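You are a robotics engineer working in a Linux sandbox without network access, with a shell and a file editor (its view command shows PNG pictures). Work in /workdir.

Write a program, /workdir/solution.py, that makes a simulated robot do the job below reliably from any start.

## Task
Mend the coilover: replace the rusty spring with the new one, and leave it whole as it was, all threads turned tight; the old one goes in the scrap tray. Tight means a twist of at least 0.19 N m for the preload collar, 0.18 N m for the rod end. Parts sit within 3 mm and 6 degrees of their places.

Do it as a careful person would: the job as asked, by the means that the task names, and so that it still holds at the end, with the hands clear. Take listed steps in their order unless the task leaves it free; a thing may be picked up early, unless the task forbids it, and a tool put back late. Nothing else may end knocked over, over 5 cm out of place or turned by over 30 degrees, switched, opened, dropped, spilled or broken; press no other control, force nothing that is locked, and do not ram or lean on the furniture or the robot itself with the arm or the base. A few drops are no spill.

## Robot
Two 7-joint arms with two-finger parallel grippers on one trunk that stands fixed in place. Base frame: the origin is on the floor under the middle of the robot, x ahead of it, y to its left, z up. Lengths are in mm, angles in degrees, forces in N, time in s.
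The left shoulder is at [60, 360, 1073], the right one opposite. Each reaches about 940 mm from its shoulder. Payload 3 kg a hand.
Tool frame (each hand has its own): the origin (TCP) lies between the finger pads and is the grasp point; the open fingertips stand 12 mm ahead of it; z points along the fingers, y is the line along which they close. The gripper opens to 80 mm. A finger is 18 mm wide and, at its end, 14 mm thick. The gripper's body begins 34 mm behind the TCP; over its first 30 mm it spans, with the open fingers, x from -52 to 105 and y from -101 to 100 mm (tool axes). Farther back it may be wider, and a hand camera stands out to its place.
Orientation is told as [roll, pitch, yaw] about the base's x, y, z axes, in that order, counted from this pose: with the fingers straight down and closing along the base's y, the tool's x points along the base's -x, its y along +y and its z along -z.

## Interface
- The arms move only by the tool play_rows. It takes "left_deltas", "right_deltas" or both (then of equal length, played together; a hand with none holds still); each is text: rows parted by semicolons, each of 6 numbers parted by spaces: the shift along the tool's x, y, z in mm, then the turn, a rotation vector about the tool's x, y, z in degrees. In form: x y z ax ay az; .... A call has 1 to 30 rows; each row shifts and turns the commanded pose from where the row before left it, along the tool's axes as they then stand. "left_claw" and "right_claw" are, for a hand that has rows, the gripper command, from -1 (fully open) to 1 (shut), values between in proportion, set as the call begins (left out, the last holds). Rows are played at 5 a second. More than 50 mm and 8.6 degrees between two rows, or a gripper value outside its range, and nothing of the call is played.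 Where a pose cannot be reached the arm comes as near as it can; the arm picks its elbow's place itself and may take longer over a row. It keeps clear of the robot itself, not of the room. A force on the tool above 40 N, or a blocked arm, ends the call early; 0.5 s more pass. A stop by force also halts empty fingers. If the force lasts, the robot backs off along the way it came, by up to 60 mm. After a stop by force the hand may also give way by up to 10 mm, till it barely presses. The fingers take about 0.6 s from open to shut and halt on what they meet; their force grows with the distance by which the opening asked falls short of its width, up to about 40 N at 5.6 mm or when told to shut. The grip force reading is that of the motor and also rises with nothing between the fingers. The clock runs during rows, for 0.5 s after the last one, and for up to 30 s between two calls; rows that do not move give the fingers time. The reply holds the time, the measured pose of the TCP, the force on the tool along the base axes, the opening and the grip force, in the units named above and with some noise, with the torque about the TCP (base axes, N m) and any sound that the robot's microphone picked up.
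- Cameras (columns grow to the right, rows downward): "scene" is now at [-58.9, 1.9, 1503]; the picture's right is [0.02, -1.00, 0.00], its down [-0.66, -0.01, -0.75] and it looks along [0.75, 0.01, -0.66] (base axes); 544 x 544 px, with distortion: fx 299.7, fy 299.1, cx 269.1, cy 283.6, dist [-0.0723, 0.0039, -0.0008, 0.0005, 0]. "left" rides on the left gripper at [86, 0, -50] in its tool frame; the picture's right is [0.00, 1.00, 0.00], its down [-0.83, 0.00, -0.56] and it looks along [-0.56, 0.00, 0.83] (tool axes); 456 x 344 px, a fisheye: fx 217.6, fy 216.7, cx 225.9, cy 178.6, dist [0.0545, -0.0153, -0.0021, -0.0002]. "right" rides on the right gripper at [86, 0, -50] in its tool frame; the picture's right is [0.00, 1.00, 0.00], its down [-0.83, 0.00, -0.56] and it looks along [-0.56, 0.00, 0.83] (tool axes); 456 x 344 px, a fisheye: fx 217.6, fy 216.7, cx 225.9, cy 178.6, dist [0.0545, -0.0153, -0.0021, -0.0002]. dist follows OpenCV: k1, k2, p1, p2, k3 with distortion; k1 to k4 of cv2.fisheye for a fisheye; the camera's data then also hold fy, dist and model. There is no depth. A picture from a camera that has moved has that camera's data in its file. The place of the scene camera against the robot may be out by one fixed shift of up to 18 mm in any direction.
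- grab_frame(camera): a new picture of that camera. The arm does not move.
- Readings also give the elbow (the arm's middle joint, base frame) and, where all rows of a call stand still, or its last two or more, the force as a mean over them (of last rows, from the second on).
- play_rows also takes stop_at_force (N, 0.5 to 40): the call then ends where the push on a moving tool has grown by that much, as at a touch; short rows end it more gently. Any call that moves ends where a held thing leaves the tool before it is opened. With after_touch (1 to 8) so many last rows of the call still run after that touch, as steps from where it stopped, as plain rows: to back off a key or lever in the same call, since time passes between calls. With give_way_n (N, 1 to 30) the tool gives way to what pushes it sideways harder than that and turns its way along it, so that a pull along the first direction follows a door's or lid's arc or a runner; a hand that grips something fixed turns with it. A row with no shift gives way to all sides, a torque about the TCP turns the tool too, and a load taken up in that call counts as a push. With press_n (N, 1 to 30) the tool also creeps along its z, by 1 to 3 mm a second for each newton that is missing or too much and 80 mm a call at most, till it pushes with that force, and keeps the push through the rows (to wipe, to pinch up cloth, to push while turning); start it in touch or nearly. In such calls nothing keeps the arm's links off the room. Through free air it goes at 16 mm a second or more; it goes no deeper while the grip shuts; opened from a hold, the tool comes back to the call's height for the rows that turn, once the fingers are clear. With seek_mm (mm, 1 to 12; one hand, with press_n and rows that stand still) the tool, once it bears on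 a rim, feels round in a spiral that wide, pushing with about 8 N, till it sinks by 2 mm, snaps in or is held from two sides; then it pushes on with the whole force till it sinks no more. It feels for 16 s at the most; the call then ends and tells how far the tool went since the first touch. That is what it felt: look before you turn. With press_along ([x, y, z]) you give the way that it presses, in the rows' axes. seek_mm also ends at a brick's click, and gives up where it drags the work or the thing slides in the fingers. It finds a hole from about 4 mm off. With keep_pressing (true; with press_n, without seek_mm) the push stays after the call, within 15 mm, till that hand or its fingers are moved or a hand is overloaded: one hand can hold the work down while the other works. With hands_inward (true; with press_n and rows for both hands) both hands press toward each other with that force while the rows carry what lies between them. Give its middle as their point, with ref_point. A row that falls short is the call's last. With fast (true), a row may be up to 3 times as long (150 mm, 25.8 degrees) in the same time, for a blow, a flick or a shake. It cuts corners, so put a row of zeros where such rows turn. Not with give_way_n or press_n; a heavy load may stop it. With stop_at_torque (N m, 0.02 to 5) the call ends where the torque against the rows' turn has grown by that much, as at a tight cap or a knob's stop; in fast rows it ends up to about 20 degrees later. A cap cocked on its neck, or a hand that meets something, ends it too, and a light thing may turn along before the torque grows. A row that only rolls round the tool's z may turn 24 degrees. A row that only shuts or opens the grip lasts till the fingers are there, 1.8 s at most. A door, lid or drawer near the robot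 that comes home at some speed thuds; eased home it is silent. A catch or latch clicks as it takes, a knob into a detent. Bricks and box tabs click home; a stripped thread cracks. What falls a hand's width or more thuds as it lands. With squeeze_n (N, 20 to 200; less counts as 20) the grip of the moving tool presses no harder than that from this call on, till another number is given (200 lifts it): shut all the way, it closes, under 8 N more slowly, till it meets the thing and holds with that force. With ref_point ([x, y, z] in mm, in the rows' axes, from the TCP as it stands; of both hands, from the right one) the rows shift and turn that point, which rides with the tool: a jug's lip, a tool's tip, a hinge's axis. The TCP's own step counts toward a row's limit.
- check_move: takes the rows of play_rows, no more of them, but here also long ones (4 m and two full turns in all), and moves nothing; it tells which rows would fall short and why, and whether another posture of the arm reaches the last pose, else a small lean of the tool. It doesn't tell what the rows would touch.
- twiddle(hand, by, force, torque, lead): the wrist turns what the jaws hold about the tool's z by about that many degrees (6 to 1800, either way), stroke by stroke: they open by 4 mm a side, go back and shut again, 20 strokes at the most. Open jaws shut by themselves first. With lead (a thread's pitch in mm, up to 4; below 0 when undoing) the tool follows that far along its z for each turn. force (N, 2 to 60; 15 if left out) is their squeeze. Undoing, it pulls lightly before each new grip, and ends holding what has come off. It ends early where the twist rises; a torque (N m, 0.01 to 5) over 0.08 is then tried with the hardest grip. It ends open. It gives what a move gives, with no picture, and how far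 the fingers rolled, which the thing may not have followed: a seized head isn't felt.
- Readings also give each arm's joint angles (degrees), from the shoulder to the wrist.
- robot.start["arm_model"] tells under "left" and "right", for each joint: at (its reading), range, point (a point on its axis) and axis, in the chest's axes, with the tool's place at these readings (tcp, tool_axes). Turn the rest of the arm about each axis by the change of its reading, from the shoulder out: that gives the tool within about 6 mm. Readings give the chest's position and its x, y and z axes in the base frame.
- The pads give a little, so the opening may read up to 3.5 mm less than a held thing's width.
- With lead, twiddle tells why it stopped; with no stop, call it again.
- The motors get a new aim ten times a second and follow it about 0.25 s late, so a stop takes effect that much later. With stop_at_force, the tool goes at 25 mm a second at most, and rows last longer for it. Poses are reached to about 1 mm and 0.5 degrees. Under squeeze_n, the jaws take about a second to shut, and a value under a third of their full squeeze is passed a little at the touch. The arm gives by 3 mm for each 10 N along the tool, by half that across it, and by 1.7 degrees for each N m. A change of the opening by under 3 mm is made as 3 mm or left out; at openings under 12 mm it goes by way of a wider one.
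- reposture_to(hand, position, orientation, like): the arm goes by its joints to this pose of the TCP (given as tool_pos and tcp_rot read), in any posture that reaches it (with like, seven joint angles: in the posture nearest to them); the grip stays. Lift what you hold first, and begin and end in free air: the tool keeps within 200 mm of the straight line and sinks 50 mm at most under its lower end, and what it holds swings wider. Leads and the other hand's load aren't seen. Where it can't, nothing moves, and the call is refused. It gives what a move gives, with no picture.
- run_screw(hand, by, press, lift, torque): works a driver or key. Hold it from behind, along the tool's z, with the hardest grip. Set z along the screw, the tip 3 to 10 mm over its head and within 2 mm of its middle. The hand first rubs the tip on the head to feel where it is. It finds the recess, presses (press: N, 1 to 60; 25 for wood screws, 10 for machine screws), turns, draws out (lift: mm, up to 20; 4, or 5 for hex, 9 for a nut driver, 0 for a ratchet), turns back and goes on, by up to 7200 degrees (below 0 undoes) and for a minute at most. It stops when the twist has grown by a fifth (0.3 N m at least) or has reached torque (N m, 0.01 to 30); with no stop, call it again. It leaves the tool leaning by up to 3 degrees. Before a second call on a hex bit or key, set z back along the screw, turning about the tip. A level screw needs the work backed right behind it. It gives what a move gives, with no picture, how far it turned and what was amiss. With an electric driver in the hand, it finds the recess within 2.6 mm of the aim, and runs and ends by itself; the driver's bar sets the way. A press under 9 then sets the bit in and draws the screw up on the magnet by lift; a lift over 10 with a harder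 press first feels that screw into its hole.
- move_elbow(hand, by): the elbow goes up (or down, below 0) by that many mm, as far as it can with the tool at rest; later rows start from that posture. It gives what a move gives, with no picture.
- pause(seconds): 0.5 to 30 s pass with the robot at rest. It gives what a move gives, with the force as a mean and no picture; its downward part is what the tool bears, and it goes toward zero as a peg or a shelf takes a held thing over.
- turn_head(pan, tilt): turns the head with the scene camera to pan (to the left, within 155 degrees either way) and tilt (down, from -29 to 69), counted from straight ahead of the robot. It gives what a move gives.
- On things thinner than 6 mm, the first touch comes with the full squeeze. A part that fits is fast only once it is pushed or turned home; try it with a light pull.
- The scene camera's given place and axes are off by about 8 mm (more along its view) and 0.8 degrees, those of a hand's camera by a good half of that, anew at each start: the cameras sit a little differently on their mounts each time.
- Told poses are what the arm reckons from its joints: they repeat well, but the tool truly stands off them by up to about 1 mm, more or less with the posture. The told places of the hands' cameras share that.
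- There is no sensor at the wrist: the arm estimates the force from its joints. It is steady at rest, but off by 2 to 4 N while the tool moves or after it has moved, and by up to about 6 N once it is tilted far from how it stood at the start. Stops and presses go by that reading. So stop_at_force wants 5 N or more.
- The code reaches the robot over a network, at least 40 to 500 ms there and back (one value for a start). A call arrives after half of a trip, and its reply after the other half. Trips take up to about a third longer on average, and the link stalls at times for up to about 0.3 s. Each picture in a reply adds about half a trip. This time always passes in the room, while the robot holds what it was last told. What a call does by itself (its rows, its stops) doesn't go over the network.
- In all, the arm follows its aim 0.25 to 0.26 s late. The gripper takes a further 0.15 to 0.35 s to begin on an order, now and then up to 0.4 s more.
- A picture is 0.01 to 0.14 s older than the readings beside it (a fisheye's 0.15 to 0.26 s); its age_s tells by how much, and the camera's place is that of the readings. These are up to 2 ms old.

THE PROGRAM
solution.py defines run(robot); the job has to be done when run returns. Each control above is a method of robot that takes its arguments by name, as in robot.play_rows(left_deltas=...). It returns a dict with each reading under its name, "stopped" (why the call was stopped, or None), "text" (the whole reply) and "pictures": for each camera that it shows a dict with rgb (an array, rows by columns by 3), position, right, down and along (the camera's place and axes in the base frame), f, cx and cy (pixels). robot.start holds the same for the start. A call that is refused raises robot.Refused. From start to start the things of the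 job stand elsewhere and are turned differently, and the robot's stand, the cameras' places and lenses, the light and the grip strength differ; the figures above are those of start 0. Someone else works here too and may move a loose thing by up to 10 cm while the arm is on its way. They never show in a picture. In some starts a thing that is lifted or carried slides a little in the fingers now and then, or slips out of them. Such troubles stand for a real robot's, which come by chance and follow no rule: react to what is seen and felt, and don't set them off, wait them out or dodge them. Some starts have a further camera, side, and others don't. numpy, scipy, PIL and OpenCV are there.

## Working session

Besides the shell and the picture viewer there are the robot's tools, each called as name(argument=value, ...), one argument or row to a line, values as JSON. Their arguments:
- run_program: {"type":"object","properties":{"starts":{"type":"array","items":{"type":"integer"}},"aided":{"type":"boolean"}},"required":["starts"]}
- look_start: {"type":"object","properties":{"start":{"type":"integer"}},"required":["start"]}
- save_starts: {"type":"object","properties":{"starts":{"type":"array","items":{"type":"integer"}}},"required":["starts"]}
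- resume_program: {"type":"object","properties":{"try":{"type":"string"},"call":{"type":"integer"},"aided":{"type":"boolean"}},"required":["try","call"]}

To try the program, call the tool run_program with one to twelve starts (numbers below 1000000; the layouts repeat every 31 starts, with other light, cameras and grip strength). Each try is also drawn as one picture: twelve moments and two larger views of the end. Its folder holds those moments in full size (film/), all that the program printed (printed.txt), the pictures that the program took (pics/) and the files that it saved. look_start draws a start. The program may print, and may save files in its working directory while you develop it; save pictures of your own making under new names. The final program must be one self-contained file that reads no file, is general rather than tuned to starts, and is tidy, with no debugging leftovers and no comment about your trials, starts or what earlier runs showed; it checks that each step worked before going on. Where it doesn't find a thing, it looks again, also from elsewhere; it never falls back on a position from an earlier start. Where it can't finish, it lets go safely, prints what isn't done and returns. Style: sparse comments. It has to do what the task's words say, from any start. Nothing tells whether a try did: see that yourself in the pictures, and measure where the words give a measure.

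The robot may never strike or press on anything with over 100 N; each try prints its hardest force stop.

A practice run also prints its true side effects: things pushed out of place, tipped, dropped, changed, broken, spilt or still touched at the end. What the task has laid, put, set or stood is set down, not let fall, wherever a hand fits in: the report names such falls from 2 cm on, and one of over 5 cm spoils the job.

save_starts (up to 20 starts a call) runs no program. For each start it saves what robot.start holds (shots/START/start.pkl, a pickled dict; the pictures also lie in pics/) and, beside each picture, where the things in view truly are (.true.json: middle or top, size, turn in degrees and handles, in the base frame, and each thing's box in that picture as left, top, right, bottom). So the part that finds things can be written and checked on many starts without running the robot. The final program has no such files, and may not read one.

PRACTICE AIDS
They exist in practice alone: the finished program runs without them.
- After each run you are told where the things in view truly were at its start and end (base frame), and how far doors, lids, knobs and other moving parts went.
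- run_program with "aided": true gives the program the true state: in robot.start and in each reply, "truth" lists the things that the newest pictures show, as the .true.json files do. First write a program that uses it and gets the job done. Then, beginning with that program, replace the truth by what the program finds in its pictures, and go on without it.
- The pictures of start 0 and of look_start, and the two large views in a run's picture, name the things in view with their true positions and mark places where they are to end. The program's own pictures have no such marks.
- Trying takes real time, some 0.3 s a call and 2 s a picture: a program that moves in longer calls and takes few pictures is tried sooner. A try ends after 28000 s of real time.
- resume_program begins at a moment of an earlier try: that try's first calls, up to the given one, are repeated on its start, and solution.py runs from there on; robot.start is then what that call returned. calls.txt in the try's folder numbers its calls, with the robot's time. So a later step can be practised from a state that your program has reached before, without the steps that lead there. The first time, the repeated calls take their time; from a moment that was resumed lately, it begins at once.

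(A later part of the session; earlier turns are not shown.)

View /workdir/tmp/m.png

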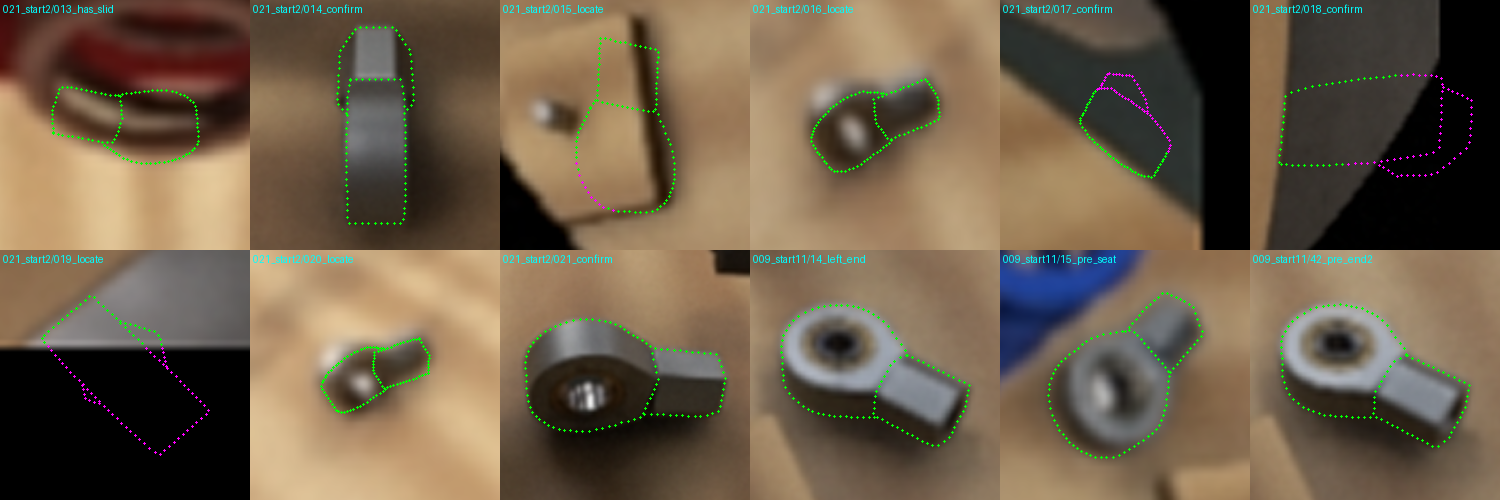

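```bash
cd /workdir; ls; ls runs; wc -l src/*.py
```

```text
pics
runs
shots
solution.py
src
start0
tmp
002_start0
003_start0
004_start0
005_start0
006_start0
007_start0
007_start15
008_start7
009_start1
009_start10
009_start11
009_start13
009_start2
009_start4
009_start6
010_start1
011_start1
012_start1
013_start13
014_start10
015_start2
016_start2
017_start2
018_start2
019_start1
019_start4
019_start6
020_start2
021_start2
   89 src/10_geometry.py
   71 src/20_models.py
  233 src/30_vision.py
  114 src/40_arm.py
   98 src/50_bench.py
  306 src/60_job.py
  356 src/70_steps.py
 1267 total
```

```bash
cd /workdir; cat src/10_geometry.py src/20_models.py
```

```text
"""Swap the rusty spring of a coilover for the new one. Lengths in mm, angles in degrees."""
from collections import namedtuple
from functools import cached_property
from itertools import combinations, islice
from operator import itemgetter

import cv2
import numpy as np
from scipy.ndimage import gaussian_filter1d
from scipy.optimize import least_squares
from scipy.spatial import cKDTree
from scipy.spatial.transform import Rotation

X, Y, Z = np.eye(3)
norm, inv = np.linalg.norm, np.linalg.inv


def unit(v):
    return v / (norm(v, axis=-1, keepdims=True) + 1e-12)


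def wrap(angle, period=360):
    return (angle + period / 2) % period - period / 2


def bearing(v):
    return np.degrees(np.arctan2(v[1], v[0]))


def frame(place=(0, 0, 0), axes=np.eye(3)):
    T = np.eye(4)
    T[:3, :3], T[:3, 3] = axes, place
    return T


def turn(vector):
    return frame(axes=Rotation.from_rotvec(vector, degrees=True).as_matrix())


def motion(step):
    return frame(step[:3]) @ turn(step[3:])


def turn_of(T):
    return Rotation.from_matrix(T[:3, :3]).as_rotvec(degrees=True)


def at(T):
    return T[:3, 3].copy()


def apply(T, points):
    return np.asarray(points, float) @ T[:3, :3].T + T[:3, 3]


def about(point, motion):
    return frame(point) @ motion @ frame(-point)


def tilt(T):
    return np.degrees(np.arccos(np.clip(T[2, 2], -1, 1)))


def ring(radius, z, n=36, phase=0):
    a = np.radians(phase + np.arange(n) * 360 / n)
    return np.c_[radius * np.cos(a), radius * np.sin(a), np.full(n, z)]


def drum(radius, low, high, n=36, phase=0):
    return np.r_[ring(radius, low, n, phase), ring(radius, high, n, phase)]


def grid(xs, ys, zs):
    return np.stack(np.meshgrid(xs, ys, zs), -1).reshape(-1, 3).astype(float)


def fence(x, y, zs):
    return np.r_[grid(np.linspace(-x, x, 21), [-y, y], zs), grid([-x, x], np.linspace(-y, y, 29), zs)]


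def hand(place, yaw=0, lean=0):
    """The tool pointing down, then leaning ahead along its yaw with the camera on the low side."""
    return frame(place) @ turn(yaw * Z) @ turn((180 - lean) * Y)


def raised(T, height):
    return frame(height * Z) @ T


class Model:
    """Shells of convex pieces, with the rims that show from below and from above.
    The origin is the middle of the foot and z points up."""

    def __init__(self, colour, proof, shells, spins=(0,), falls=(), rims=((), ())):
        self.colour, self.proof, self.shells, self.spins, self.rims = colour, proof, shells, spins, rims
        self.points = np.concatenate([piece for shell in shells for piece in shell])
        self.cloud = self.points[np.unique(np.rint(self.points / 6), axis=0, return_index=True)[1]]
        ways = np.r_[ring(1, 0, 12), ring(1, 1, 12, 15), ring(1, -1, 12, 15), [Z, -Z]]
        self.hull = self.points[np.unique((self.points @ ways.T).argmax(0))]
        self.middle = self.points[:, 2].max() / 2 * Z
        self.flip = about(self.middle, turn(180 * X))
        self.rests = [np.eye(4)]
        for fall in falls:
            T = turn(fall) @ frame(-self.middle)
            self.rests.append(frame(-self.lowest(T) * Z) @ T)

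    def lowest(self, T):
        return apply(T, self.points)[:, 2].min()


def wire(low, high, turns):
    loop = apply(frame(23.6 * X) @ turn(90 * X), ring(3, 0, 12))
    loops = [apply(turn(360 * turns * s * Z), loop) + (low + s * (high - low)) * Z
             for s in np.linspace(0, 1, 24 * turns + 1)]
    return [np.r_[a, b] for a, b in zip(loops, loops[1:])]


NEW, OLD, SEAT, END, TRAY = 'new spring', 'rusty spring', 'spring seat', 'rod end', 'scrap tray'
COIL = [wire(3, 3, 1) + wire(3.5, 104.7, 6) + wire(105, 105, 1)]
EYE = np.r_[apply(frame(30 * Z) @ turn(90 * X), drum(12.8, -5, 5)), grid([-6.5, 6.5], [-5, 5], [16])]
MODELS = {
    NEW: Model('blue', 0.28, COIL, range(0, 360, 60), [90 * X]),
    OLD: Model('rust', 0.22, COIL, range(0, 360, 60), [90 * X]),
    SEAT: Model('gold', 0.2, [[np.r_[ring(17.4, 0), drum(19.5, 2.5, 6.4)]], [drum(26.2, 6.4, 10.5)], [drum(14, 10.5, 19)]],
                rims=([ring(5.8, 6.4), ring(15.2, 0)], [ring(5.25, 19)])),
    END: Model('steel', 0.32, [[drum(7.8, 0, 16, 6, 30)], [EYE]], range(0, 180, 30), [96 * X, 78 * Y]),
    TRAY: Model('red', 0.25, [[fence(59, 84, [0, 20, 40])]]),
}
PLATE = Model('blue', 0.2, [[fence(46, 62, [0, 6])]])
BLOCK = fence(21, 28, range(0, 55, 9))
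DAMPER = np.concatenate([ring(np.interp(z, [80, 88, 142, 165, 166], [27, 17, 17, 11, 5]), z, 18)
                         for z in range(58, 209, 6)])
HOME = {NEW: 79, OLD: 79, SEAT: 180.3, END: 199.3}  # height of each part's foot over the bench
ROD_TIP, THREAD, PITCH = 208, 7.5, 1.25
CLAMPING = 75  # the turn from meeting the seat to being tight
TIGHT = 0.27  # N m; the 0.18 asked for, with a margin for the noise of the reading

Grasp = namedtuple('Grasp', 'pose width touch')


def grasps(height, leans, spins, width, pad=(0, 0), touch=False):
    """Tool poses in the part's frame that put the point pad (tool x, z) on its axis at this height."""
    return [Grasp(hand(height * Z, spin, lean) @ frame([-pad[0], 0, -pad[1]]), width, touch)
            for lean in leans for spin in spins]


AROUND, FACES, RIM = range(0, 360, 15), (0, 180), (90, 270)
BY_END = grasps(93, (35, 42, 50, 0, -20), AROUND, 53) + grasps(98, (57,), AROUND, 53, (-3, 6))
BY_END += [g._replace(pose=MODELS[NEW].flip @ g.pose) for g in BY_END]
BY_SIDE = [g for height in (20, 54, 88) for g in grasps(height, (-130, -90, -50, 90), AROUND, 53)]
FITTING = {NEW: BY_END, OLD: BY_END,
           SEAT: grasps(23.6, (0,), AROUND, 28, touch=True) + grasps(8.5, (90,), AROUND, 53, (-7.5, 4)),
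           END: grasps(31.5, (0,), FACES, 12)}
SHIFTING = {NEW: BY_END + BY_SIDE, OLD: BY_END + BY_SIDE,
            SEAT: FITTING[SEAT] + grasps(8.5, (0, 30), AROUND, 53, (2, 5.5), True)
            + grasps(8.5, (180, -150), AROUND, 53, (2, 3.5), True),
            END: FITTING[END] + grasps(35, (30, -30), FACES, 12) + grasps(31.5, (0, 35, -35), RIM, 26)
            + grasps(31, (-62, 130), RIM, 26, (5.5, 8), True) + grasps(31, (-96, 96), RIM, 26, (0, 7), True)}
```

```bash
cd /workdir; cat src/30_vision.py src/40_arm.py
```

```text
def ramp(x, low, high):
    return np.clip((x - low) / (high - low), 0, 1)


def sample(image, uv):
    uv = uv.astype(np.float32)
    flat = uv.reshape(-1, uv.shape[-2], 2)
    parts = [cv2.remap(image, flat[i:i + 30000], None, cv2.INTER_LINEAR) for i in range(0, len(flat), 30000)]
    return np.concatenate(parts).reshape(uv.shape[:-1] + image.shape[2:])


def outline(model, T, eye, count=150, size=480):
    """Points on the model's visible outlines as seen from eye, and their outward directions."""
    ahead = unit(apply(T, model.middle) - eye)
    side = unit(np.cross(ahead, [0.6, 0.8, 0.01]))
    camera = frame(eye, np.c_[side, np.cross(ahead, side), ahead])
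    local = apply(inv(T), eye)
    shells = [[rim] for rim in model.rims[int(local[2] > 0)]]
    shells += sorted(model.shells, key=lambda shell: norm(np.mean(shell, (0, 1)) - local))
    shells = [apply(inv(camera) @ T, shell) for shell in shells]
    scale = (size / 2 - 8) / max(np.abs(s[..., :2] / s[..., 2:]).max() for s in shells)
    nearer = np.zeros((size, size), np.uint8)
    points, outward = [], []
    for shell in shells:
        flat = shell[..., :2] / shell[..., 2:] * scale + size / 2
        mask = np.zeros_like(nearer)
        for piece in np.rint(flat * 16).astype(np.int32):
            cv2.fillConvexPoly(mask, cv2.convexHull(piece), 255, shift=4)
        u, v = np.concatenate(cv2.findContours(mask, cv2.RETR_LIST, cv2.CHAIN_APPROX_NONE)[0])[:, 0].T
        u, v = np.array([u, v])[:, nearer[v, u] == 0]
        soft = cv2.GaussianBlur(mask.astype(np.float32), (0, 0), 2.5)
        outward.append(unit(np.c_[soft[v, u - 1] - soft[v, u + 1], soft[v - 1, u] - soft[v + 1, u], 0 * u]))
        depth = shell.reshape(-1, 3)[cKDTree(flat.reshape(-1, 2)).query(np.c_[u, v])[1], 2:]
        points.append(np.c_[(u - size / 2) / scale, (v - size / 2) / scale, 0 * u + 1] * depth)
        nearer |= mask
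    points, outward = np.concatenate(points), np.concatenate(outward)
    pick = np.linspace(0, len(points) - 1, count).astype(int)
    return apply(camera, points[pick]), outward[pick] @ camera[:3, :3].T


class View:
    """A picture of the hand's fisheye camera. trim corrects its place on the mount."""

    def __init__(self, picture, tool, gap, trim):
        self.picture, self.tool, self.gap = picture, tool, gap
        self.rgb = np.asarray(picture['rgb'], np.uint8)
        axes = np.c_[picture['right'], picture['down'], picture['along']]
        self.told = frame(picture['position'], Rotation.from_matrix(axes).as_matrix())
        self.focus = np.array([picture['f'], picture['fy']])
        self.centre = np.array([picture['cx'], picture['cy']]) - 0.5
        self.adjust(trim)

    def adjust(self, trim):
        self.camera = self.told @ motion(trim)

    def bend(self, angle):
        return angle * np.polyval([*self.picture['dist'][::-1], 1], angle ** 2)

    def project(self, points):
        d = apply(inv(self.camera), points)
        r = np.hypot(d[..., :1], d[..., 1:2]) + 1e-9
        return d[..., :2] / r * self.bend(np.minimum(np.arctan2(r, d[..., 2:]), 1.5)) * self.focus + self.centre

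    def rays(self, uv):
        d, table = (uv - self.centre) / self.focus, np.linspace(0, 1.5, 400)
        angle = np.interp(norm(d, axis=1, keepdims=True), self.bend(table), table)
        return np.c_[unit(d) * np.sin(angle), np.cos(angle)] @ self.camera[:3, :3].T

    def cover(self, pieces, grow=0):
        mask = np.zeros(self.rgb.shape[:2], np.float32)
        for piece in pieces:
            cv2.fillConvexPoly(mask, cv2.convexHull(np.rint(self.project(piece)).astype(np.int32)), 1)
        return cv2.dilate(mask, np.ones((2 * grow + 1,) * 2, np.uint8))

    @cached_property
    def clear(self):
        """1 where neither the lens's rim nor the hand is in the way."""
        half = self.gap / 2
        finger = [grid([-9, 9], [half, half + 14], [-5, 12.5]),
                  np.r_[grid([-9, 9], [half + 8, half + 14], [-5]), grid([-10, 10], [half + 18, half + 26], [-24])],
                  grid([-11, 11], [half + 11, half + 26], [-23, -34])]
        pieces = [piece * [1, side, 1] for piece in finger for side in (1, -1)]
        pieces += [grid([-14, 14], [y, y + 20], [-33, -70]) for y in range(-160, 160, 20)]
        mask = 1 - self.cover([apply(self.tool, piece) for piece in pieces], 2)
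        v, u = np.indices(mask.shape)
        return mask * (np.hypot(u - self.centre[0], v - self.centre[1]) < 1.13 * self.focus[0])

    @cached_property
    def smooth(self):
        return cv2.GaussianBlur(np.float32(self.rgb), (0, 0), 0.6) + 10

    @cached_property
    def colours(self):
        a, b = np.moveaxis(-np.diff(np.log(self.smooth)), 2, 0)
        woody = (a > 0.05) & (b > 0.15) & (b - a > -0.02) & (b - 0.6 * a < 0.34)
        vivid = np.hypot(a, b) / np.median(np.r_[np.hypot(a, b)[woody], 0.35]).item()
        light = self.smooth.mean(2)
        shade, crease = (light / (cv2.medianBlur(np.uint8(light - 10), n) + np.float32(10)) for n in (51, 7))
        blue = ramp(a + b, 0, -0.45)
        grey = np.maximum(ramp(vivid, 0.75, 0.45), ramp(shade, 0.8, 0.55) * ramp(abs(b - a - 0.05), 0.2, 0.1))
        return {'blue': blue,
                'gold': ramp(b - 0.6 * a, 0.28, 0.52),
                'red': ramp(a - b, 0.3, 0.55),
                'rust': ramp(a - b, -0.04, 0.1) * ramp(a - b, 0.55, 0.35) * ramp(a, 0.1, 0.2),
                'steel': grey * (1 - cv2.dilate(blue, np.ones((5, 5)))),
                'wood': np.float32(woody & (crease > 0.88))}

    def edges(self, colour, uv, normal, reach):
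        """How well each place along each normal serves as the rim of a thing of this colour."""
        steps = np.arange(-4 * reach - 6, 4 * reach + 7) / 4
        line = uv[:, None] + steps[:, None] * normal[:, None]
        across = normal[:, None, ::-1] * [1, -1]
        seen = sum(sample(np.dstack([self.smooth, self.colours[colour]]), line + s * across) for s in (-1, 0, 1)) / 3
        jump = norm(seen[:, 8:-2, :3] - seen[:, 2:-8, :3], axis=2)
        peak = (jump[:, 1:-1] >= jump[:, 2:]) & (jump[:, 1:-1] > jump[:, :-2])
        change = np.log((seen[:, 9:-3, :3] + 1) / (seen[:, 3:-9, :3] + 1))
        contrast = change.mean(2) ** 2 + 2 * (np.diff(change) ** 2).sum(2)
        strength = contrast / (contrast + 0.12 ** 2)
        plain = {'steel': 0.7, 'gold': 0.4}.get(colour, 0.1)
        tint = plain + (1 - plain) * ramp(seen[:, :-12, 3] - seen[:, 12:, 3], 0, 0.6)
        return peak * strength * tint * sample(self.clear, line[:, 6:-6])


def calibrate(views):
    """The trim that makes the rays to matching features meet, or None if too few match."""
    sift = cv2.SIFT_create(contrastThreshold=0.02, enable_precise_upscale=True)
    found = [sift.detectAndCompute(cv2.cvtColor(v.rgb, cv2.COLOR_RGB2GRAY),
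                                   cv2.erode(np.uint8(v.clear), np.ones((9, 9)))) for v in views]
    pairs = []
    for (a, (keys_a, marks_a)), (b, (keys_b, marks_b)) in combinations(zip(views, found), 2):
        if min(len(keys_a), len(keys_b)) > 2 and norm(at(a.camera) - at(b.camera)) > 30:
            uv = [keys_a[m.queryIdx].pt + keys_b[m.trainIdx].pt
                  for m, other in cv2.BFMatcher().knnMatch(marks_a, marks_b, k=2)
                  if m.distance < 0.7 * other.distance and keys_a[m.queryIdx].size < 8]
            pairs.append((a, b, np.reshape(uv, (-1, 4))))
    if not pairs:
        return None
    doubt = np.array([4, 4, 4, 0.3, 0.3, 0.3])

    def misses(x):
        for view in views:
            view.adjust(x * doubt)
        out = [0.3 * x]
        for a, b, uv in pairs:
            ray_a, ray_b, base = a.rays(uv[:, :2]), b.rays(uv[:, 2:]), unit(at(a.camera) - at(b.camera))
            lever = norm(np.c_[np.cross(base, ray_a), np.cross(base, ray_b)], axis=1)
            out.append(a.focus[0] * (np.cross(base, ray_a) * ray_b).sum(1) / lever)
        return np.concatenate(out)

    x = np.zeros(6)
    for scale in (3, 1, 0.4):
        x = least_squares(misses, x, loss='cauchy', f_scale=scale).x
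    return x * doubt if (np.abs(misses(x)) < 1).sum() > 80 else None


def fit(model, T, views, shifts, turns=(), reaches=(8, 4, 3)):
    """Pull the model's outline onto the edges in the views, by steps of the order of these shift
    and turn vectors. Returns the pose and the share of the outline that found an edge."""
    free = np.array([[*s, 0, 0, 0] for s in shifts] + [[0, 0, 0, *t] for t in turns])
    moved = np.zeros(len(free))
    for reach in reaches:
        middle = apply(T, model.middle)
        slopes, edges = [], []
        for view in views:
            points, outward = outline(model, T, at(view.camera), 100 + len(model.shells[0]))
            uv = view.project(points)
            shown = sample(view.clear, uv) > 0.99
            if shown.mean() < 0.25:
                continue
            points, outward, uv = points[shown], outward[shown], uv[shown]
            normal = unit(view.project(points + 0.1 * outward) - uv)
            shifts = [view.project(apply(about(middle, motion(s)), points)) - uv for s in free / 100]
            slopes.append(100 * (shifts * normal).sum(2).T)
            edges.append(view.edges(model.colour, uv, normal, reach))
        if not edges:
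            return T, 0.0
        slopes, edges = np.concatenate(slopes), np.concatenate(edges)
        offsets = np.arange(-4 * reach, 4 * reach + 1) / 4
        step = np.zeros(len(free))
        if reach > 4:
            soft = np.pad(gaussian_filter1d(edges, 4, axis=1, mode='constant'), ((0, 0), (1, 1)))
            trials = np.random.default_rng(0).normal(size=(1500, len(free))) * np.linspace(0, 1.2, 1500)[:, None]
            for width in (1, 0.3):
                tried = step + width * trials
                index = np.clip(np.rint(4 * (tried @ slopes.T + reach)).astype(int) + 1, 0, soft.shape[1] - 1)
                step = tried[soft[np.arange(len(soft)), index].sum(1).argmax()]
        for blur in np.geomspace(1.5, 0.6, 12):
            pull = edges * np.exp(-0.5 * ((offsets - (slopes @ step)[:, None]) / blur) ** 2)
            total = pull.sum(1)
            weight = total / (total + 0.2)
            wanted = pull @ offsets / (total + 1e-9)
            step = np.linalg.solve((slopes.T * weight) @ slopes + 3 * np.eye(len(free)),
                                   (slopes.T * weight) @ wanted - 3 * moved)
        moved += step
        T = about(middle, motion(step @ free)) @ T
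    return T, float(pull.max(1).mean())


def likeness(model, T, places, views, layers):
    """For the model shifted from T to each place: how much more of its colour lies within its
    outline than around it. layers holds, for each view, the weighted colour and the weight."""
    ways = ring(1, 0, 12)[:, :2]
    score = weight = 0
    for view, layer in zip(views, layers):
        uv = view.project(places[:, None] + apply(T, model.hull))
        rim = np.take_along_axis(uv, (uv @ ways.T).argmax(1)[..., None], 1)
        rim, around = (np.hstack([r, (r + np.roll(r, 1, 1)) / 2]) for r in (rim, rim + 4 * ways))
        middle = rim.mean(1, keepdims=True)
        within = sample(layer, np.hstack([middle + s * (rim - middle) for s in (0.4, 0.8)])).mean(1)
        around = sample(layer, around).mean(1)
        score = score + within[:, 0] - within[:, 1] * (around[:, 0] + 0.03) / (around[:, 1] + 0.03)
        weight = weight + within[:, 1]
    return score / (weight + 0.3)


def search(model, poses, places, views, layers):
    """The likeliest of these poses shifted to these places, best first."""
    found = []
    for T in poses:
        middles = places + apply(T, model.middle)
        hint = sum(sample(cv2.blur(layer[..., 0], (15, 15)), view.project(middles)[:, None])[:, 0]
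                   for view, layer in zip(views, layers))
        near = places[hint > 0.05]
        if len(near):
            score = likeness(model, T, near, views, layers)
            for _ in range(2):
                best = near[score.argmax()]
                found.append((score.max(), frame(best) @ T))
                score[norm(near - best, axis=1) < 40] = 0
    found.sort(key=lambda f: -f[0])
    return [T for score, T in found[:16] if score > max(0.1, 0.6 * found[0][0])]


SHOULDER = np.array([60, -360, 1073.0])
REACH, TWIST, FINGERTIP = 713, 155, 12.5
HAND = np.array([[0, y, z, 24] for y in range(-80, 81, 20) for z in (-55, -82)]
                + [[0, 0, z, 50] for z in (-135, -170, -205, -240)]
                + [[-48, y, z, 7] for y in (-11, 11) for z in (-48, -62, -75)]
                + [[88, 0, -64, 22], [55, 0, -80, 12], [0, -75, -135, 27]], float)
FINGER = np.array([[x, 7, z, 7] for x in (-3, 3) for z in (6, -2)] + [[0, 15, -14, 9], [0, 19, -27, 10]], float)


def lean_of(T):
    return unit(np.cross(T[:3, 2], Z)) * (180 - tilt(T))


def middle_yaw(place):
    return bearing(place - SHOULDER) + 43


def twist_of(T):
    """The tool's yaw, counted from the middle of the wrist's range."""
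    return wrap(bearing(-(turn(-lean_of(T)) @ T)[:, 0]) - middle_yaw(at(T)))


def wrist_of(T):
    knuckle = at(T) - 207 * T[:3, 2]
    axle = unit(np.cross(T[:3, 2], SHOULDER - knuckle))
    return knuckle + 88 * np.cross(axle, T[:3, 2]), axle


def stretch(T):
    return norm(wrist_of(T)[0] - SHOULDER)


def within_reach(T, spare=15):
    inward = unit((SHOULDER - at(T)) * [1, 1, 0])
    for _ in range(4):
        T = frame(inward * max(0, stretch(T) - REACH + spare)) @ T
    return T


def balls(T, gap):
    """Centres and radii of balls around the fingers (first), the hand, the wrist and the forearm."""
    finger = FINGER + [0, gap / 2, 0, 0]
    tool = np.r_[finger, finger * [1, -1, 1, 1], HAND]
    wrist, axle = wrist_of(T)
    back = unit(unit(SHOULDER - wrist) + 0.25 * Z)
    arm = [wrist + a * axle + b * back for a in (-60, 0, 60) for b in (0, 60, 120)]
    return np.r_[apply(T, tool[:, :3]), arm], np.r_[tool[:, 3], [58] * len(arm)]


def line(start, goal, step=40, swing=8):
    a, b = (np.r_[at(T), lean_of(T), twist_of(T) + middle_yaw(at(T))] for T in (start, goal))
    d = b - a
    n = int(max(norm(d[:3]) / step, (norm(d[3:6]) + abs(d[6])) / swing)) + 1
    return [motion(s[:6]) @ hand(0 * Z, s[6]) for s in np.linspace(a, b, n + 1)[1:]]


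def rows_text(rows):
    return '; '.join(' '.join(f'{v:.3f}' for v in row) for row in rows)


class Arm:
    """The right arm; it alone reaches the coilover."""

    REST = [np.zeros(6)]

    def __init__(self, robot):
        self.robot, self.trim = robot, np.zeros(6)
        self.read(robot.start)

    def read(self, reply):
        axes = Rotation.from_euler('xyz', reply['right_tcp_rot'], degrees=True).as_matrix()
        self.pose = frame(reply['right_tool_pos'], axes) @ turn(180 * Y)
        self.gap, self.torque = reply['right_finger_gap'], reply['right_ft_torque'][2]

    def play(self, rows, gap=None, **stops):
        """Whether all the rows were played to their end."""
        if gap is not None:
            stops['right_claw'] = float(np.clip(1 - gap / 40, -1, 1))
        for i in range(0, len(rows), 30):
            reply = self.robot.play_rows(right_deltas=rows_text(rows[i:i + 30]), **stops)
            self.read(reply)
            if reply['stopped'] or 'out of reach' in reply['text']:
                return False
        return True

    def rows(self, poses):
        steps = [inv(a) @ b for a, b in zip([self.pose] + poses, poses)]
        return [np.r_[at(step), turn_of(step)] for step in steps]

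    def path(self, stations, step=40, swing=8):
        return [T for a, b in zip([self.pose] + stations, stations) for T in line(a, b, step, swing)]

    def can(self, stations):
        try:
            reply = self.robot.check_move(right_deltas=rows_text(self.rows(self.path(stations, 150, 24))))
        except self.robot.Refused:
            return False
        return 'every row is in reach' in reply['text']

    def move(self, *stations, step=40, **options):
        return self.play(self.rows(self.path(list(stations), step)) + 2 * self.REST, **options)

    def roll(self, angle, step=23, rise=PITCH, **options):
        """Turn about the upright tool's axis, rising by so much for each turn."""
        n = int(abs(angle) / step) + 1
        return self.play([[0, 0, -angle / 360 * rise / n, 0, 0, -angle / n]] * n, **options)

    def jaws(self, gap):
        self.play(self.REST, gap)

    def look(self):
        return View(self.robot.grab_frame(camera='right')['pictures']['right'], self.pose, self.gap, self.trim)
```

```bash
cd /workdir; cat src/50_bench.py src/60_job.py
```

```text
class Retry(Exception):
    """The step went wrong and has to be begun again."""


def way_up(T, views):
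    """The spring seat near T: upright if the views show the plain top of its boss, else upside down."""
    model = MODELS[SEAT]
    T, _ = fit(model, T @ model.flip if tilt(T) > 90 else T, views, [4 * X, 4 * Y], reaches=(10, 4))
    top = apply(T, [ring(radius, 19) for radius in (7.5, 9, 10.5, 12)])
    streaks = max(np.log(sample(view.smooth, view.project(top)).mean(2) + 1).std(0).mean() for view in views)
    return T @ model.flip if streaks > 0.085 else T


class Bench:
    """What is known of the things on the bench."""

    def __init__(self, rig):
        self.rig, self.where = rig, {}

    @property
    def level(self):
        return self.rig[2, 3]

    def home(self, name):
        return raised(self.rig, HOME[name])

    def on_damper(self, T):
        return norm((at(T) - at(self.rig))[:2]) < 15 and T[2, 3] > self.level + 60

    def lift(self, name, T):
        """How far the part has to rise from T to be carried off."""
        return max(0, self.level + ROD_TIP + 10 - MODELS[name].lowest(T)) if self.on_damper(T) else 25

    def obstacles(self, but=None):
        rig = np.r_[DAMPER, BLOCK, grid(range(-46, 47, 7), range(-62, 63, 7), [5])]
        things = [apply(T, MODELS[name].cloud) for name, T in self.where.items() if name != but]
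        return cKDTree(np.concatenate([apply(self.rig, rig)] + things))

    def room(self, obstacles, T, gap, load=None):
        centres, radii = balls(T, gap)
        over_bench = (centres[:, 2] - radii - self.level)[2 * len(FINGER):].min()
        if load is not None:
            centres, radii = np.r_[centres, apply(T, load)], np.r_[radii, np.zeros(len(load))]
        return min(over_bench, (obstacles.query(centres, distance_upper_bound=100)[0] - radii).min())

    def layers(self, name, views):
        fixed = [BLOCK, drum(29, 50, 192 if name == END else 165)] + [PLATE.points] * (name == NEW)
        pieces = [apply(self.rig, piece) for piece in fixed]
        weights = [view.clear * (1 - view.cover(pieces, 2)) for view in views]
        return [np.dstack([w * view.colours[MODELS[name].colour], w]) for view, w in zip(views, weights)]

    def match(self, name, T, views):
        """The pose near T that fits the views best, and how well."""
        model, axis = MODELS[name], T[:3, 2]
        if name == SEAT:
            T = way_up(T, views)
        turns = [10 * Z] + [20 * axis] * (name in (NEW, OLD))
        T, _ = fit(model, T, views, [4 * X, 4 * Y], turns, (10, 4))
        return fit(model, T, views, [X, Y, (0.1 if len(views) == 1 else 1.5) * Z], [t / 3 for t in turns], (3,))

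    def on_axis(self, name, starts, views):
        """The pose on the damper near one of these that fits best."""
        model = MODELS[name]
        starts = [T @ turn(spin * Z) for T in starts for spin in model.spins]
        T, _ = max((fit(model, T, views, [0.7 * X, 0.7 * Y, 2 * Z], [15 * Z], (8, 3)) for T in starts), key=itemgetter(1))
        return fit(model, T, views, [0.3 * X, 0.3 * Y, Z], [3 * Z], (3,))

    def on_bench(self, name, views, not_at=()):
        """The resting pose anywhere on the bench that fits best."""
        model = MODELS[name]
        places = grid(range(470, 1050, 6), range(-850, 260, 6), [self.level])
        places = places[norm((places - SHOULDER)[:, :2], axis=1) < 990]
        for place in not_at:
            places = places[norm((places - place)[:, :2], axis=1) > 25]
        coil = name in (NEW, OLD)
        poses = []
        for rest in model.rests:
            headings = 360 if name == END else 180 if name == TRAY or (coil and tilt(rest)) else 1
            poses += [turn(a * Z) @ rest for a in range(0, headings, 20)]
        best = None, 0
        for T in search(model, poses, places, views, self.layers(name, views))[:5 if coil else 16]:
            for spin in model.spins if coil else [0]:
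                best = max(best, self.match(name, T @ turn(spin * Z), views), key=itemgetter(1))
        return best

    def chart(self, views):
        """Note how far each point of the bench is from anything but bare wood."""
        self.cells = grid(range(400, 1000, 2), range(-800, 200, 2), [self.level]).reshape(500, 300, 3)
        bare = [sample(view.colours['wood'] * view.clear, view.project(self.cells)) > 0.5 for view in views]
        self.space = 2 * np.max([cv2.distanceTransform(np.uint8(b), cv2.DIST_L2, 5) for b in bare], axis=0)

    def free_spot(self, name):
        cells, space = self.cells[::5, ::5].reshape(-1, 3), self.space[::5, ::5].ravel()
        space = np.minimum(space + 15, cKDTree(self.obstacles(name).data[:, :2]).query(cells[:, :2])[0])
        awkward = np.maximum(abs(norm((cells - SHOULDER)[:, :2], axis=1) - 660) - 30, 0)
        return cells[(np.minimum(space, 130) - awkward - 0.15 * norm(cells - at(self.rig), axis=1)).argmax()]


class Handler:
    """Finds, takes, carries and sets down loose parts."""

    def __init__(self, robot):
        self.robot, self.arm = robot, Arm(robot)
        self.bench = self.held = None
        self.last_seen, self.not_at, self.blocked = {}, [], []

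    @property
    def part(self):
        return self.arm.pose @ self.hold

    def check_grip(self):
        if self.held and self.arm.gap < self.width - 5:
            self.arm.jaws(0)
            if self.arm.gap < self.width / 3:
                name, self.held = self.held, None
                self.last_seen[name] = self.part
                raise Retry(f'the {name} slipped out of the fingers')

    def lose(self, name):
        self.last_seen[name] = self.bench.where.pop(name)
        self.not_at.append(apply(self.last_seen[name], MODELS[name].middle))

    def move(self, *stations, step=40, **options):
        done = self.arm.move(*stations, step=min(step, 16) if self.held else step, **options)
        self.check_grip()
        return done

    def feel(self, goal):
        """Move gently; whether the goal was reached without a touch."""
        return self.move(goal, step=4, stop_at_force=6)

    def go(self, goal, gap):
        if not self.travel(goal, gap):
            raise Retry('the arm finds no clear way')

    def travel(self, goal, gap=None, then=()):
        """Go to goal clear of everything; False if there is no such way, or none on to the poses in then."""
        bench, start = self.bench, self.arm.pose
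        obstacles = bench.obstacles()
        load = apply(self.hold, MODELS[self.held].cloud) if self.held else None

        def room(T):
            return bench.room(obstacles, T, max(gap or 0, self.arm.gap), load)

        needed = [min(room(T), 20) - 2 for T in (start, goal)]

        def is_free(T):
            away = [n + 0.25 * norm(at(T) - at(end)) for n, end in zip(needed, (start, goal))]
            return stretch(T) < REACH + 3 and room(T) > min(20, *away) - 1

        overhang = max(T[2, 3] - apply(T, [12 * Z] if load is None else load)[:, 2].min() for T in (start, goal))
        heights = np.arange(bench.level + 130 + overhang, bench.level + 430, 25)
        refused = 0
        for height in [0] * int(norm((at(goal) - at(start))[:2]) < 40) + list(heights):
            vias = [within_reach(raised(T, height - T[2, 3]), 3) for T in (start, goal) if T[2, 3] < height - 1]
            if not all(map(is_free, self.arm.path(vias + [goal], 15, 8))):
                continue
            if self.arm.can([*vias, goal, *then]):
                legs = [vias, [goal]] if goal[2, 3] < min(height, heights[0]) - 30 else [vias + [goal]]
                for leg in legs:
                    if not self.move(*leg, gap=gap):
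                        raise Retry('the arm was stopped on its way')
                    if leg is vias:
                        self.watch_out()
                return True
            refused += 1
            if refused == 2:
                break
        return False

    def watch_out(self):
        """Before going down, see that the new spring, which is tall and loose, has not been moved."""
        before = self.bench.where.get(NEW)
        if before is not None and not self.bench.on_damper(before) and self.recognise(NEW, [self.arm.look()]):
            if apart(NEW, before, self.bench.where[NEW]) > 15:
                raise Retry('the new spring has moved')

    def vantages(self, place):
        bench = self.bench
        around = [place] + [at(bench.rig) + d for d in ([-150, -60, 0], [0, -220, 0], [-20, 160, 0], [-200, -330, 0])]
        for height, turns in ((270, (0, 70)), (330, (-50, 140))):
            for target in around:
                for yaw in bearing(target - SHOULDER) + np.array(turns):
                    T = hand([*target[:2], bench.level + height], yaw, 8)
                    yield within_reach(T @ frame(70 * X))

    def recognise(self, name, views):
        """Whether the views show the part; its pose is noted if they do."""
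        bench, proof = self.bench, MODELS[name].proof
        known = bench.where.get(name)
        last = self.last_seen.get(name) if known is None else known
        T, quality = None, 0
        if last is not None and bench.on_damper(last):
            starts = [raised(bench.home(name), h) for h in (0, 6)] if known is None else [known]
            T, quality = bench.on_axis(name, starts, views)
        elif known is not None:
            T, quality = bench.match(name, known, views)
        if quality < proof:
            T, quality = bench.on_bench(name, views, self.not_at)
        if quality >= proof:
            bench.where[name] = T
        return quality >= proof

    def locate(self, name):
        """Look for a part whose place isn't known, from one side after another."""
        if name in self.bench.where:
            return
        views = []
        for T in self.vantages(at(self.last_seen.get(name, self.bench.rig))):
            if self.travel(T, None if self.held else 80):
                views.append(self.arm.look())
                if len(views) > 1 and self.recognise(name, views[-2:]):
                    return
        self.not_at = []
        raise Retry(f'the {name} is nowhere to be seen')

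    def confirm(self, name):
        """Look at the part anew, and begin again if it is no longer about where it was."""
        before = self.bench.where[name]
        if not self.recognise(name, [self.arm.look()]):
            self.lose(name)
            raise Retry(f'the {name} is not where it was')
        now = self.bench.where[name]
        twins = [now @ turn(a * Z) for a in (FACES if name == END else [0])]
        now = self.bench.where[name] = min(twins, key=lambda T: norm(turn_of(inv(before) @ T)))
        if apart(name, before, now) > 10:
            raise Retry(f'the {name} has moved')

    def effort(self, obstacles, T, gap, rise):
        """How awkward it is to work at this tool pose and to rise from it; inf if it can't be done."""
        lean, far = 180 - tilt(T), max(stretch(T), stretch(raised(T, rise)))
        if abs(T[2, 1]) > 0.2 or lean > 95 or far > REACH or abs(twist_of(T)) > TWIST:
            return np.inf
        room = min(self.bench.room(obstacles, raised(T, h), gap) for h in (0, 20, 45))
        if room < 0:
            return np.inf
        return lean / 40 + abs(twist_of(T) + 43) / 100 + 8 * abs(T[2, 1]) + 3 * ramp(room, 20, 0) + ramp(far, 700, REACH)

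    def placings(self, name, hold, gap, goals):
        """The goals that can be served with the part held like this, easiest first."""
        obstacles = self.bench.obstacles(name)
        rated = [(self.effort(obstacles, goal @ inv(hold), gap, self.bench.lift(name, goal)), goal) for goal in goals]
        return [goal for effort, goal in sorted(rated, key=itemgetter(0)) if effort < np.inf]

    def pick(self, name, choices, goals):
        """Grip the part so that it can be brought to one of the goals; False if no grasp allows that."""
        bench, T = self.bench, self.bench.where[name]
        obstacles, rise = bench.obstacles(name), max(bench.lift(name, T), 40)
        rated = [(self.effort(obstacles, T @ g.pose, opening(g.width), rise)
                  + sum(5 * np.allclose(T @ g.pose, B, atol=[0.3, 0.3, 0.3, 8]) for B in self.blocked), g) for g in choices]
        usable = (g for effort, g in sorted(rated, key=itemgetter(0))
                  if effort < np.inf and self.placings(name, inv(g.pose), opening(g.width), goals))
        for grasp in islice(usable, 10):
            if self.travel(raised(T @ grasp.pose, 40), opening(grasp.width), [T @ grasp.pose]):
                self.close_on(name, grasp)
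                return True
        return False

    def close_on(self, name, grasp):
        arm, where = self.arm, self.bench.where

        def aim():
            self.confirm(name)
            spins = np.array(FACES) if name == END else np.arange(360)
            return min((where[name] @ turn(a * Z) @ grasp.pose for a in spins), key=lambda T: -np.trace(inv(T) @ arm.pose))

        T = aim()
        arm.move(frame([*at(T)[:2], arm.pose[2, 3]], T[:3, :3]))
        if self.feel(raised(T, 3)):
            T = aim()
            self.feel(raised(T, 2.5))
            if not self.feel(raised(T, -4 * grasp.touch)):
                arm.move(raised(arm.pose, 0.5))
        if norm(at(arm.pose) - at(T)) > 4.6:
            self.blocked.append(T)
            raise Retry(f'the fingers met something on the way to the {name}')
        arm.jaws(0)
        if not -4 < arm.gap - grasp.width < 1.5:
            self.blocked.append(T)
            arm.jaws(opening(grasp.width))
            raise Retry(f'the fingers did not close on the {name} as they should')
        offset = at(inv(T) @ arm.pose) * [1, 0, 1]
        self.hold = frame(-offset) @ inv(T) @ where.pop(name)
        self.held, self.width, self.slid, self.not_at = name, grasp.width, False, []
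        self.sighting = self.gauge(self.hold, arm.look())
        if name != END:
            self.hold = self.sighting[0]

    def gauge(self, hold, view, doubt=1):
        """The held part's pose in the tool's frame, and how well it fits."""
        x, y, z = view.tool[:3, :3].T
        T = view.tool @ hold
        turns = [2 * doubt * y] + [x, 4 * T[:3, 2]] * (self.held in (NEW, OLD))
        T, quality = fit(MODELS[self.held], T, [view], [doubt * x, 0.5 * y, doubt * z], turns, (4 * doubt, 4, 3))
        return inv(view.tool) @ T, quality

    def has_slid(self):
        """Look at the held part; whether it has shifted in the fingers since the last look."""
        view, (before, reference) = self.arm.look(), self.sighting
        now, quality = self.gauge(before, view)
        if quality < 0.7 * reference:
            slides = grid([-8, 0, 8], [0], [-4, 4, 11, 18])
            far = max((self.gauge(frame(s) @ before, view, 3) for s in slides), key=itemgetter(1))
            if far[1] > 1.2 * quality:
                now, quality = far
        if apart(self.held, before, now) < 2.2:
            return False
        self.hold, self.sighting, self.slid = now, (now, quality), True
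        return True

    def lift_off(self):
        if not self.move(raised(self.arm.pose, self.bench.lift(self.held, self.part)), step=10):
            raise Retry(f'the {self.held} does not come free')

    def carry(self, goals):
        """Bring the held part over the easiest of the goals, and return that goal."""
        name = self.held
        for _ in range(4):
            for goal in self.placings(name, self.hold, opening(self.width), goals)[:12]:
                T = goal @ inv(self.hold)
                if self.travel(raised(T, self.bench.lift(name, goal)), then=[T]):
                    break
            else:
                break
            if not self.has_slid():
                return goal
        raise Retry(f'the {name} cannot be brought to its place as it is held')

    def lower(self, goal, beyond=4):
        """Lower the held part until it touches; how far above the goal that is."""
        self.feel(raised(goal, -beyond) @ inv(self.hold))
        return self.part[2, 3] - goal[2, 3]

    def release(self):
        self.bench.where[self.held], self.held = self.part, None
        self.arm.jaws(opening(self.width))
        self.arm.move(within_reach(raised(self.arm.pose, 40), 0), step=15)

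    def set_down(self, goals):
        name = self.held
        for _ in range(3):
            goal = self.carry(goals)
            if -6 < self.lower(goal, 7) < (10 if self.bench.on_damper(goal) else 6) and not self.has_slid():
                self.release()
                self.bench.where[name] = goal
                return
            self.lift_off()
        raise Retry(f'the {name} does not come to rest where it should')

    def parking(self, name):
        spot = self.bench.free_spot(name)
        return [frame(spot) @ turn(a * Z) for a in AROUND]

    def stagings(self, name):
        """Sets of goals from which the part is easier to take: upright, or else a step toward that."""
        upright = self.parking(name)
        yield upright
        spot, fallen = at(upright[0]), MODELS[name].rests[1]
        if name == SEAT:
            yield [raised(self.bench.home(SEAT), -2.1) @ turn(a * Z) @ fallen for a in AROUND]
        else:
            ways, spins = ([90], FACES) if name == END else ([90, 270], range(0, 360, 5))
            yield [frame(spot) @ turn((bearing(spot - SHOULDER) - a) * Z) @ fallen @ turn(s * Z)
                   for a in ways for s in spins]

    def take(self, name, goals):
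        """Grip the part for fitting it at one of the goals, regrasping by way of the bench where needed."""
        for _ in range(4):
            self.locate(name)
            if self.pick(name, FITTING[name], goals):
                return
            for staged in self.stagings(name):
                if self.pick(name, SHIFTING[name], staged):
                    self.lift_off()
                    self.set_down(staged)
                    break
            else:
                self.lose(name)
                break
        raise Retry(f'no grip on the {name} is within reach')

    def clear_hand(self):
        """Put down whatever is held, and get the fingers out from among the things."""
        if self.held:
            self.has_slid()
            self.lift_off()
            for staged in self.stagings(self.held):
                if self.placings(self.held, self.hold, opening(self.width), staged):
                    return self.set_down(staged)
            raise Retry(f'the {self.held} cannot be set down as it is held')
        if self.bench:
            self.arm.jaws(opening(self.arm.gap - 16))
            self.arm.move(within_reach(raised(self.arm.pose, 30), 0), step=15)


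def apart(name, A, B):
    ends = [0 * Z, 2 * MODELS[name].middle]
    return norm(apply(A, ends) - apply(B, ends), axis=1).max()


def opening(width):
    return 44 if width < 30 else 80
```

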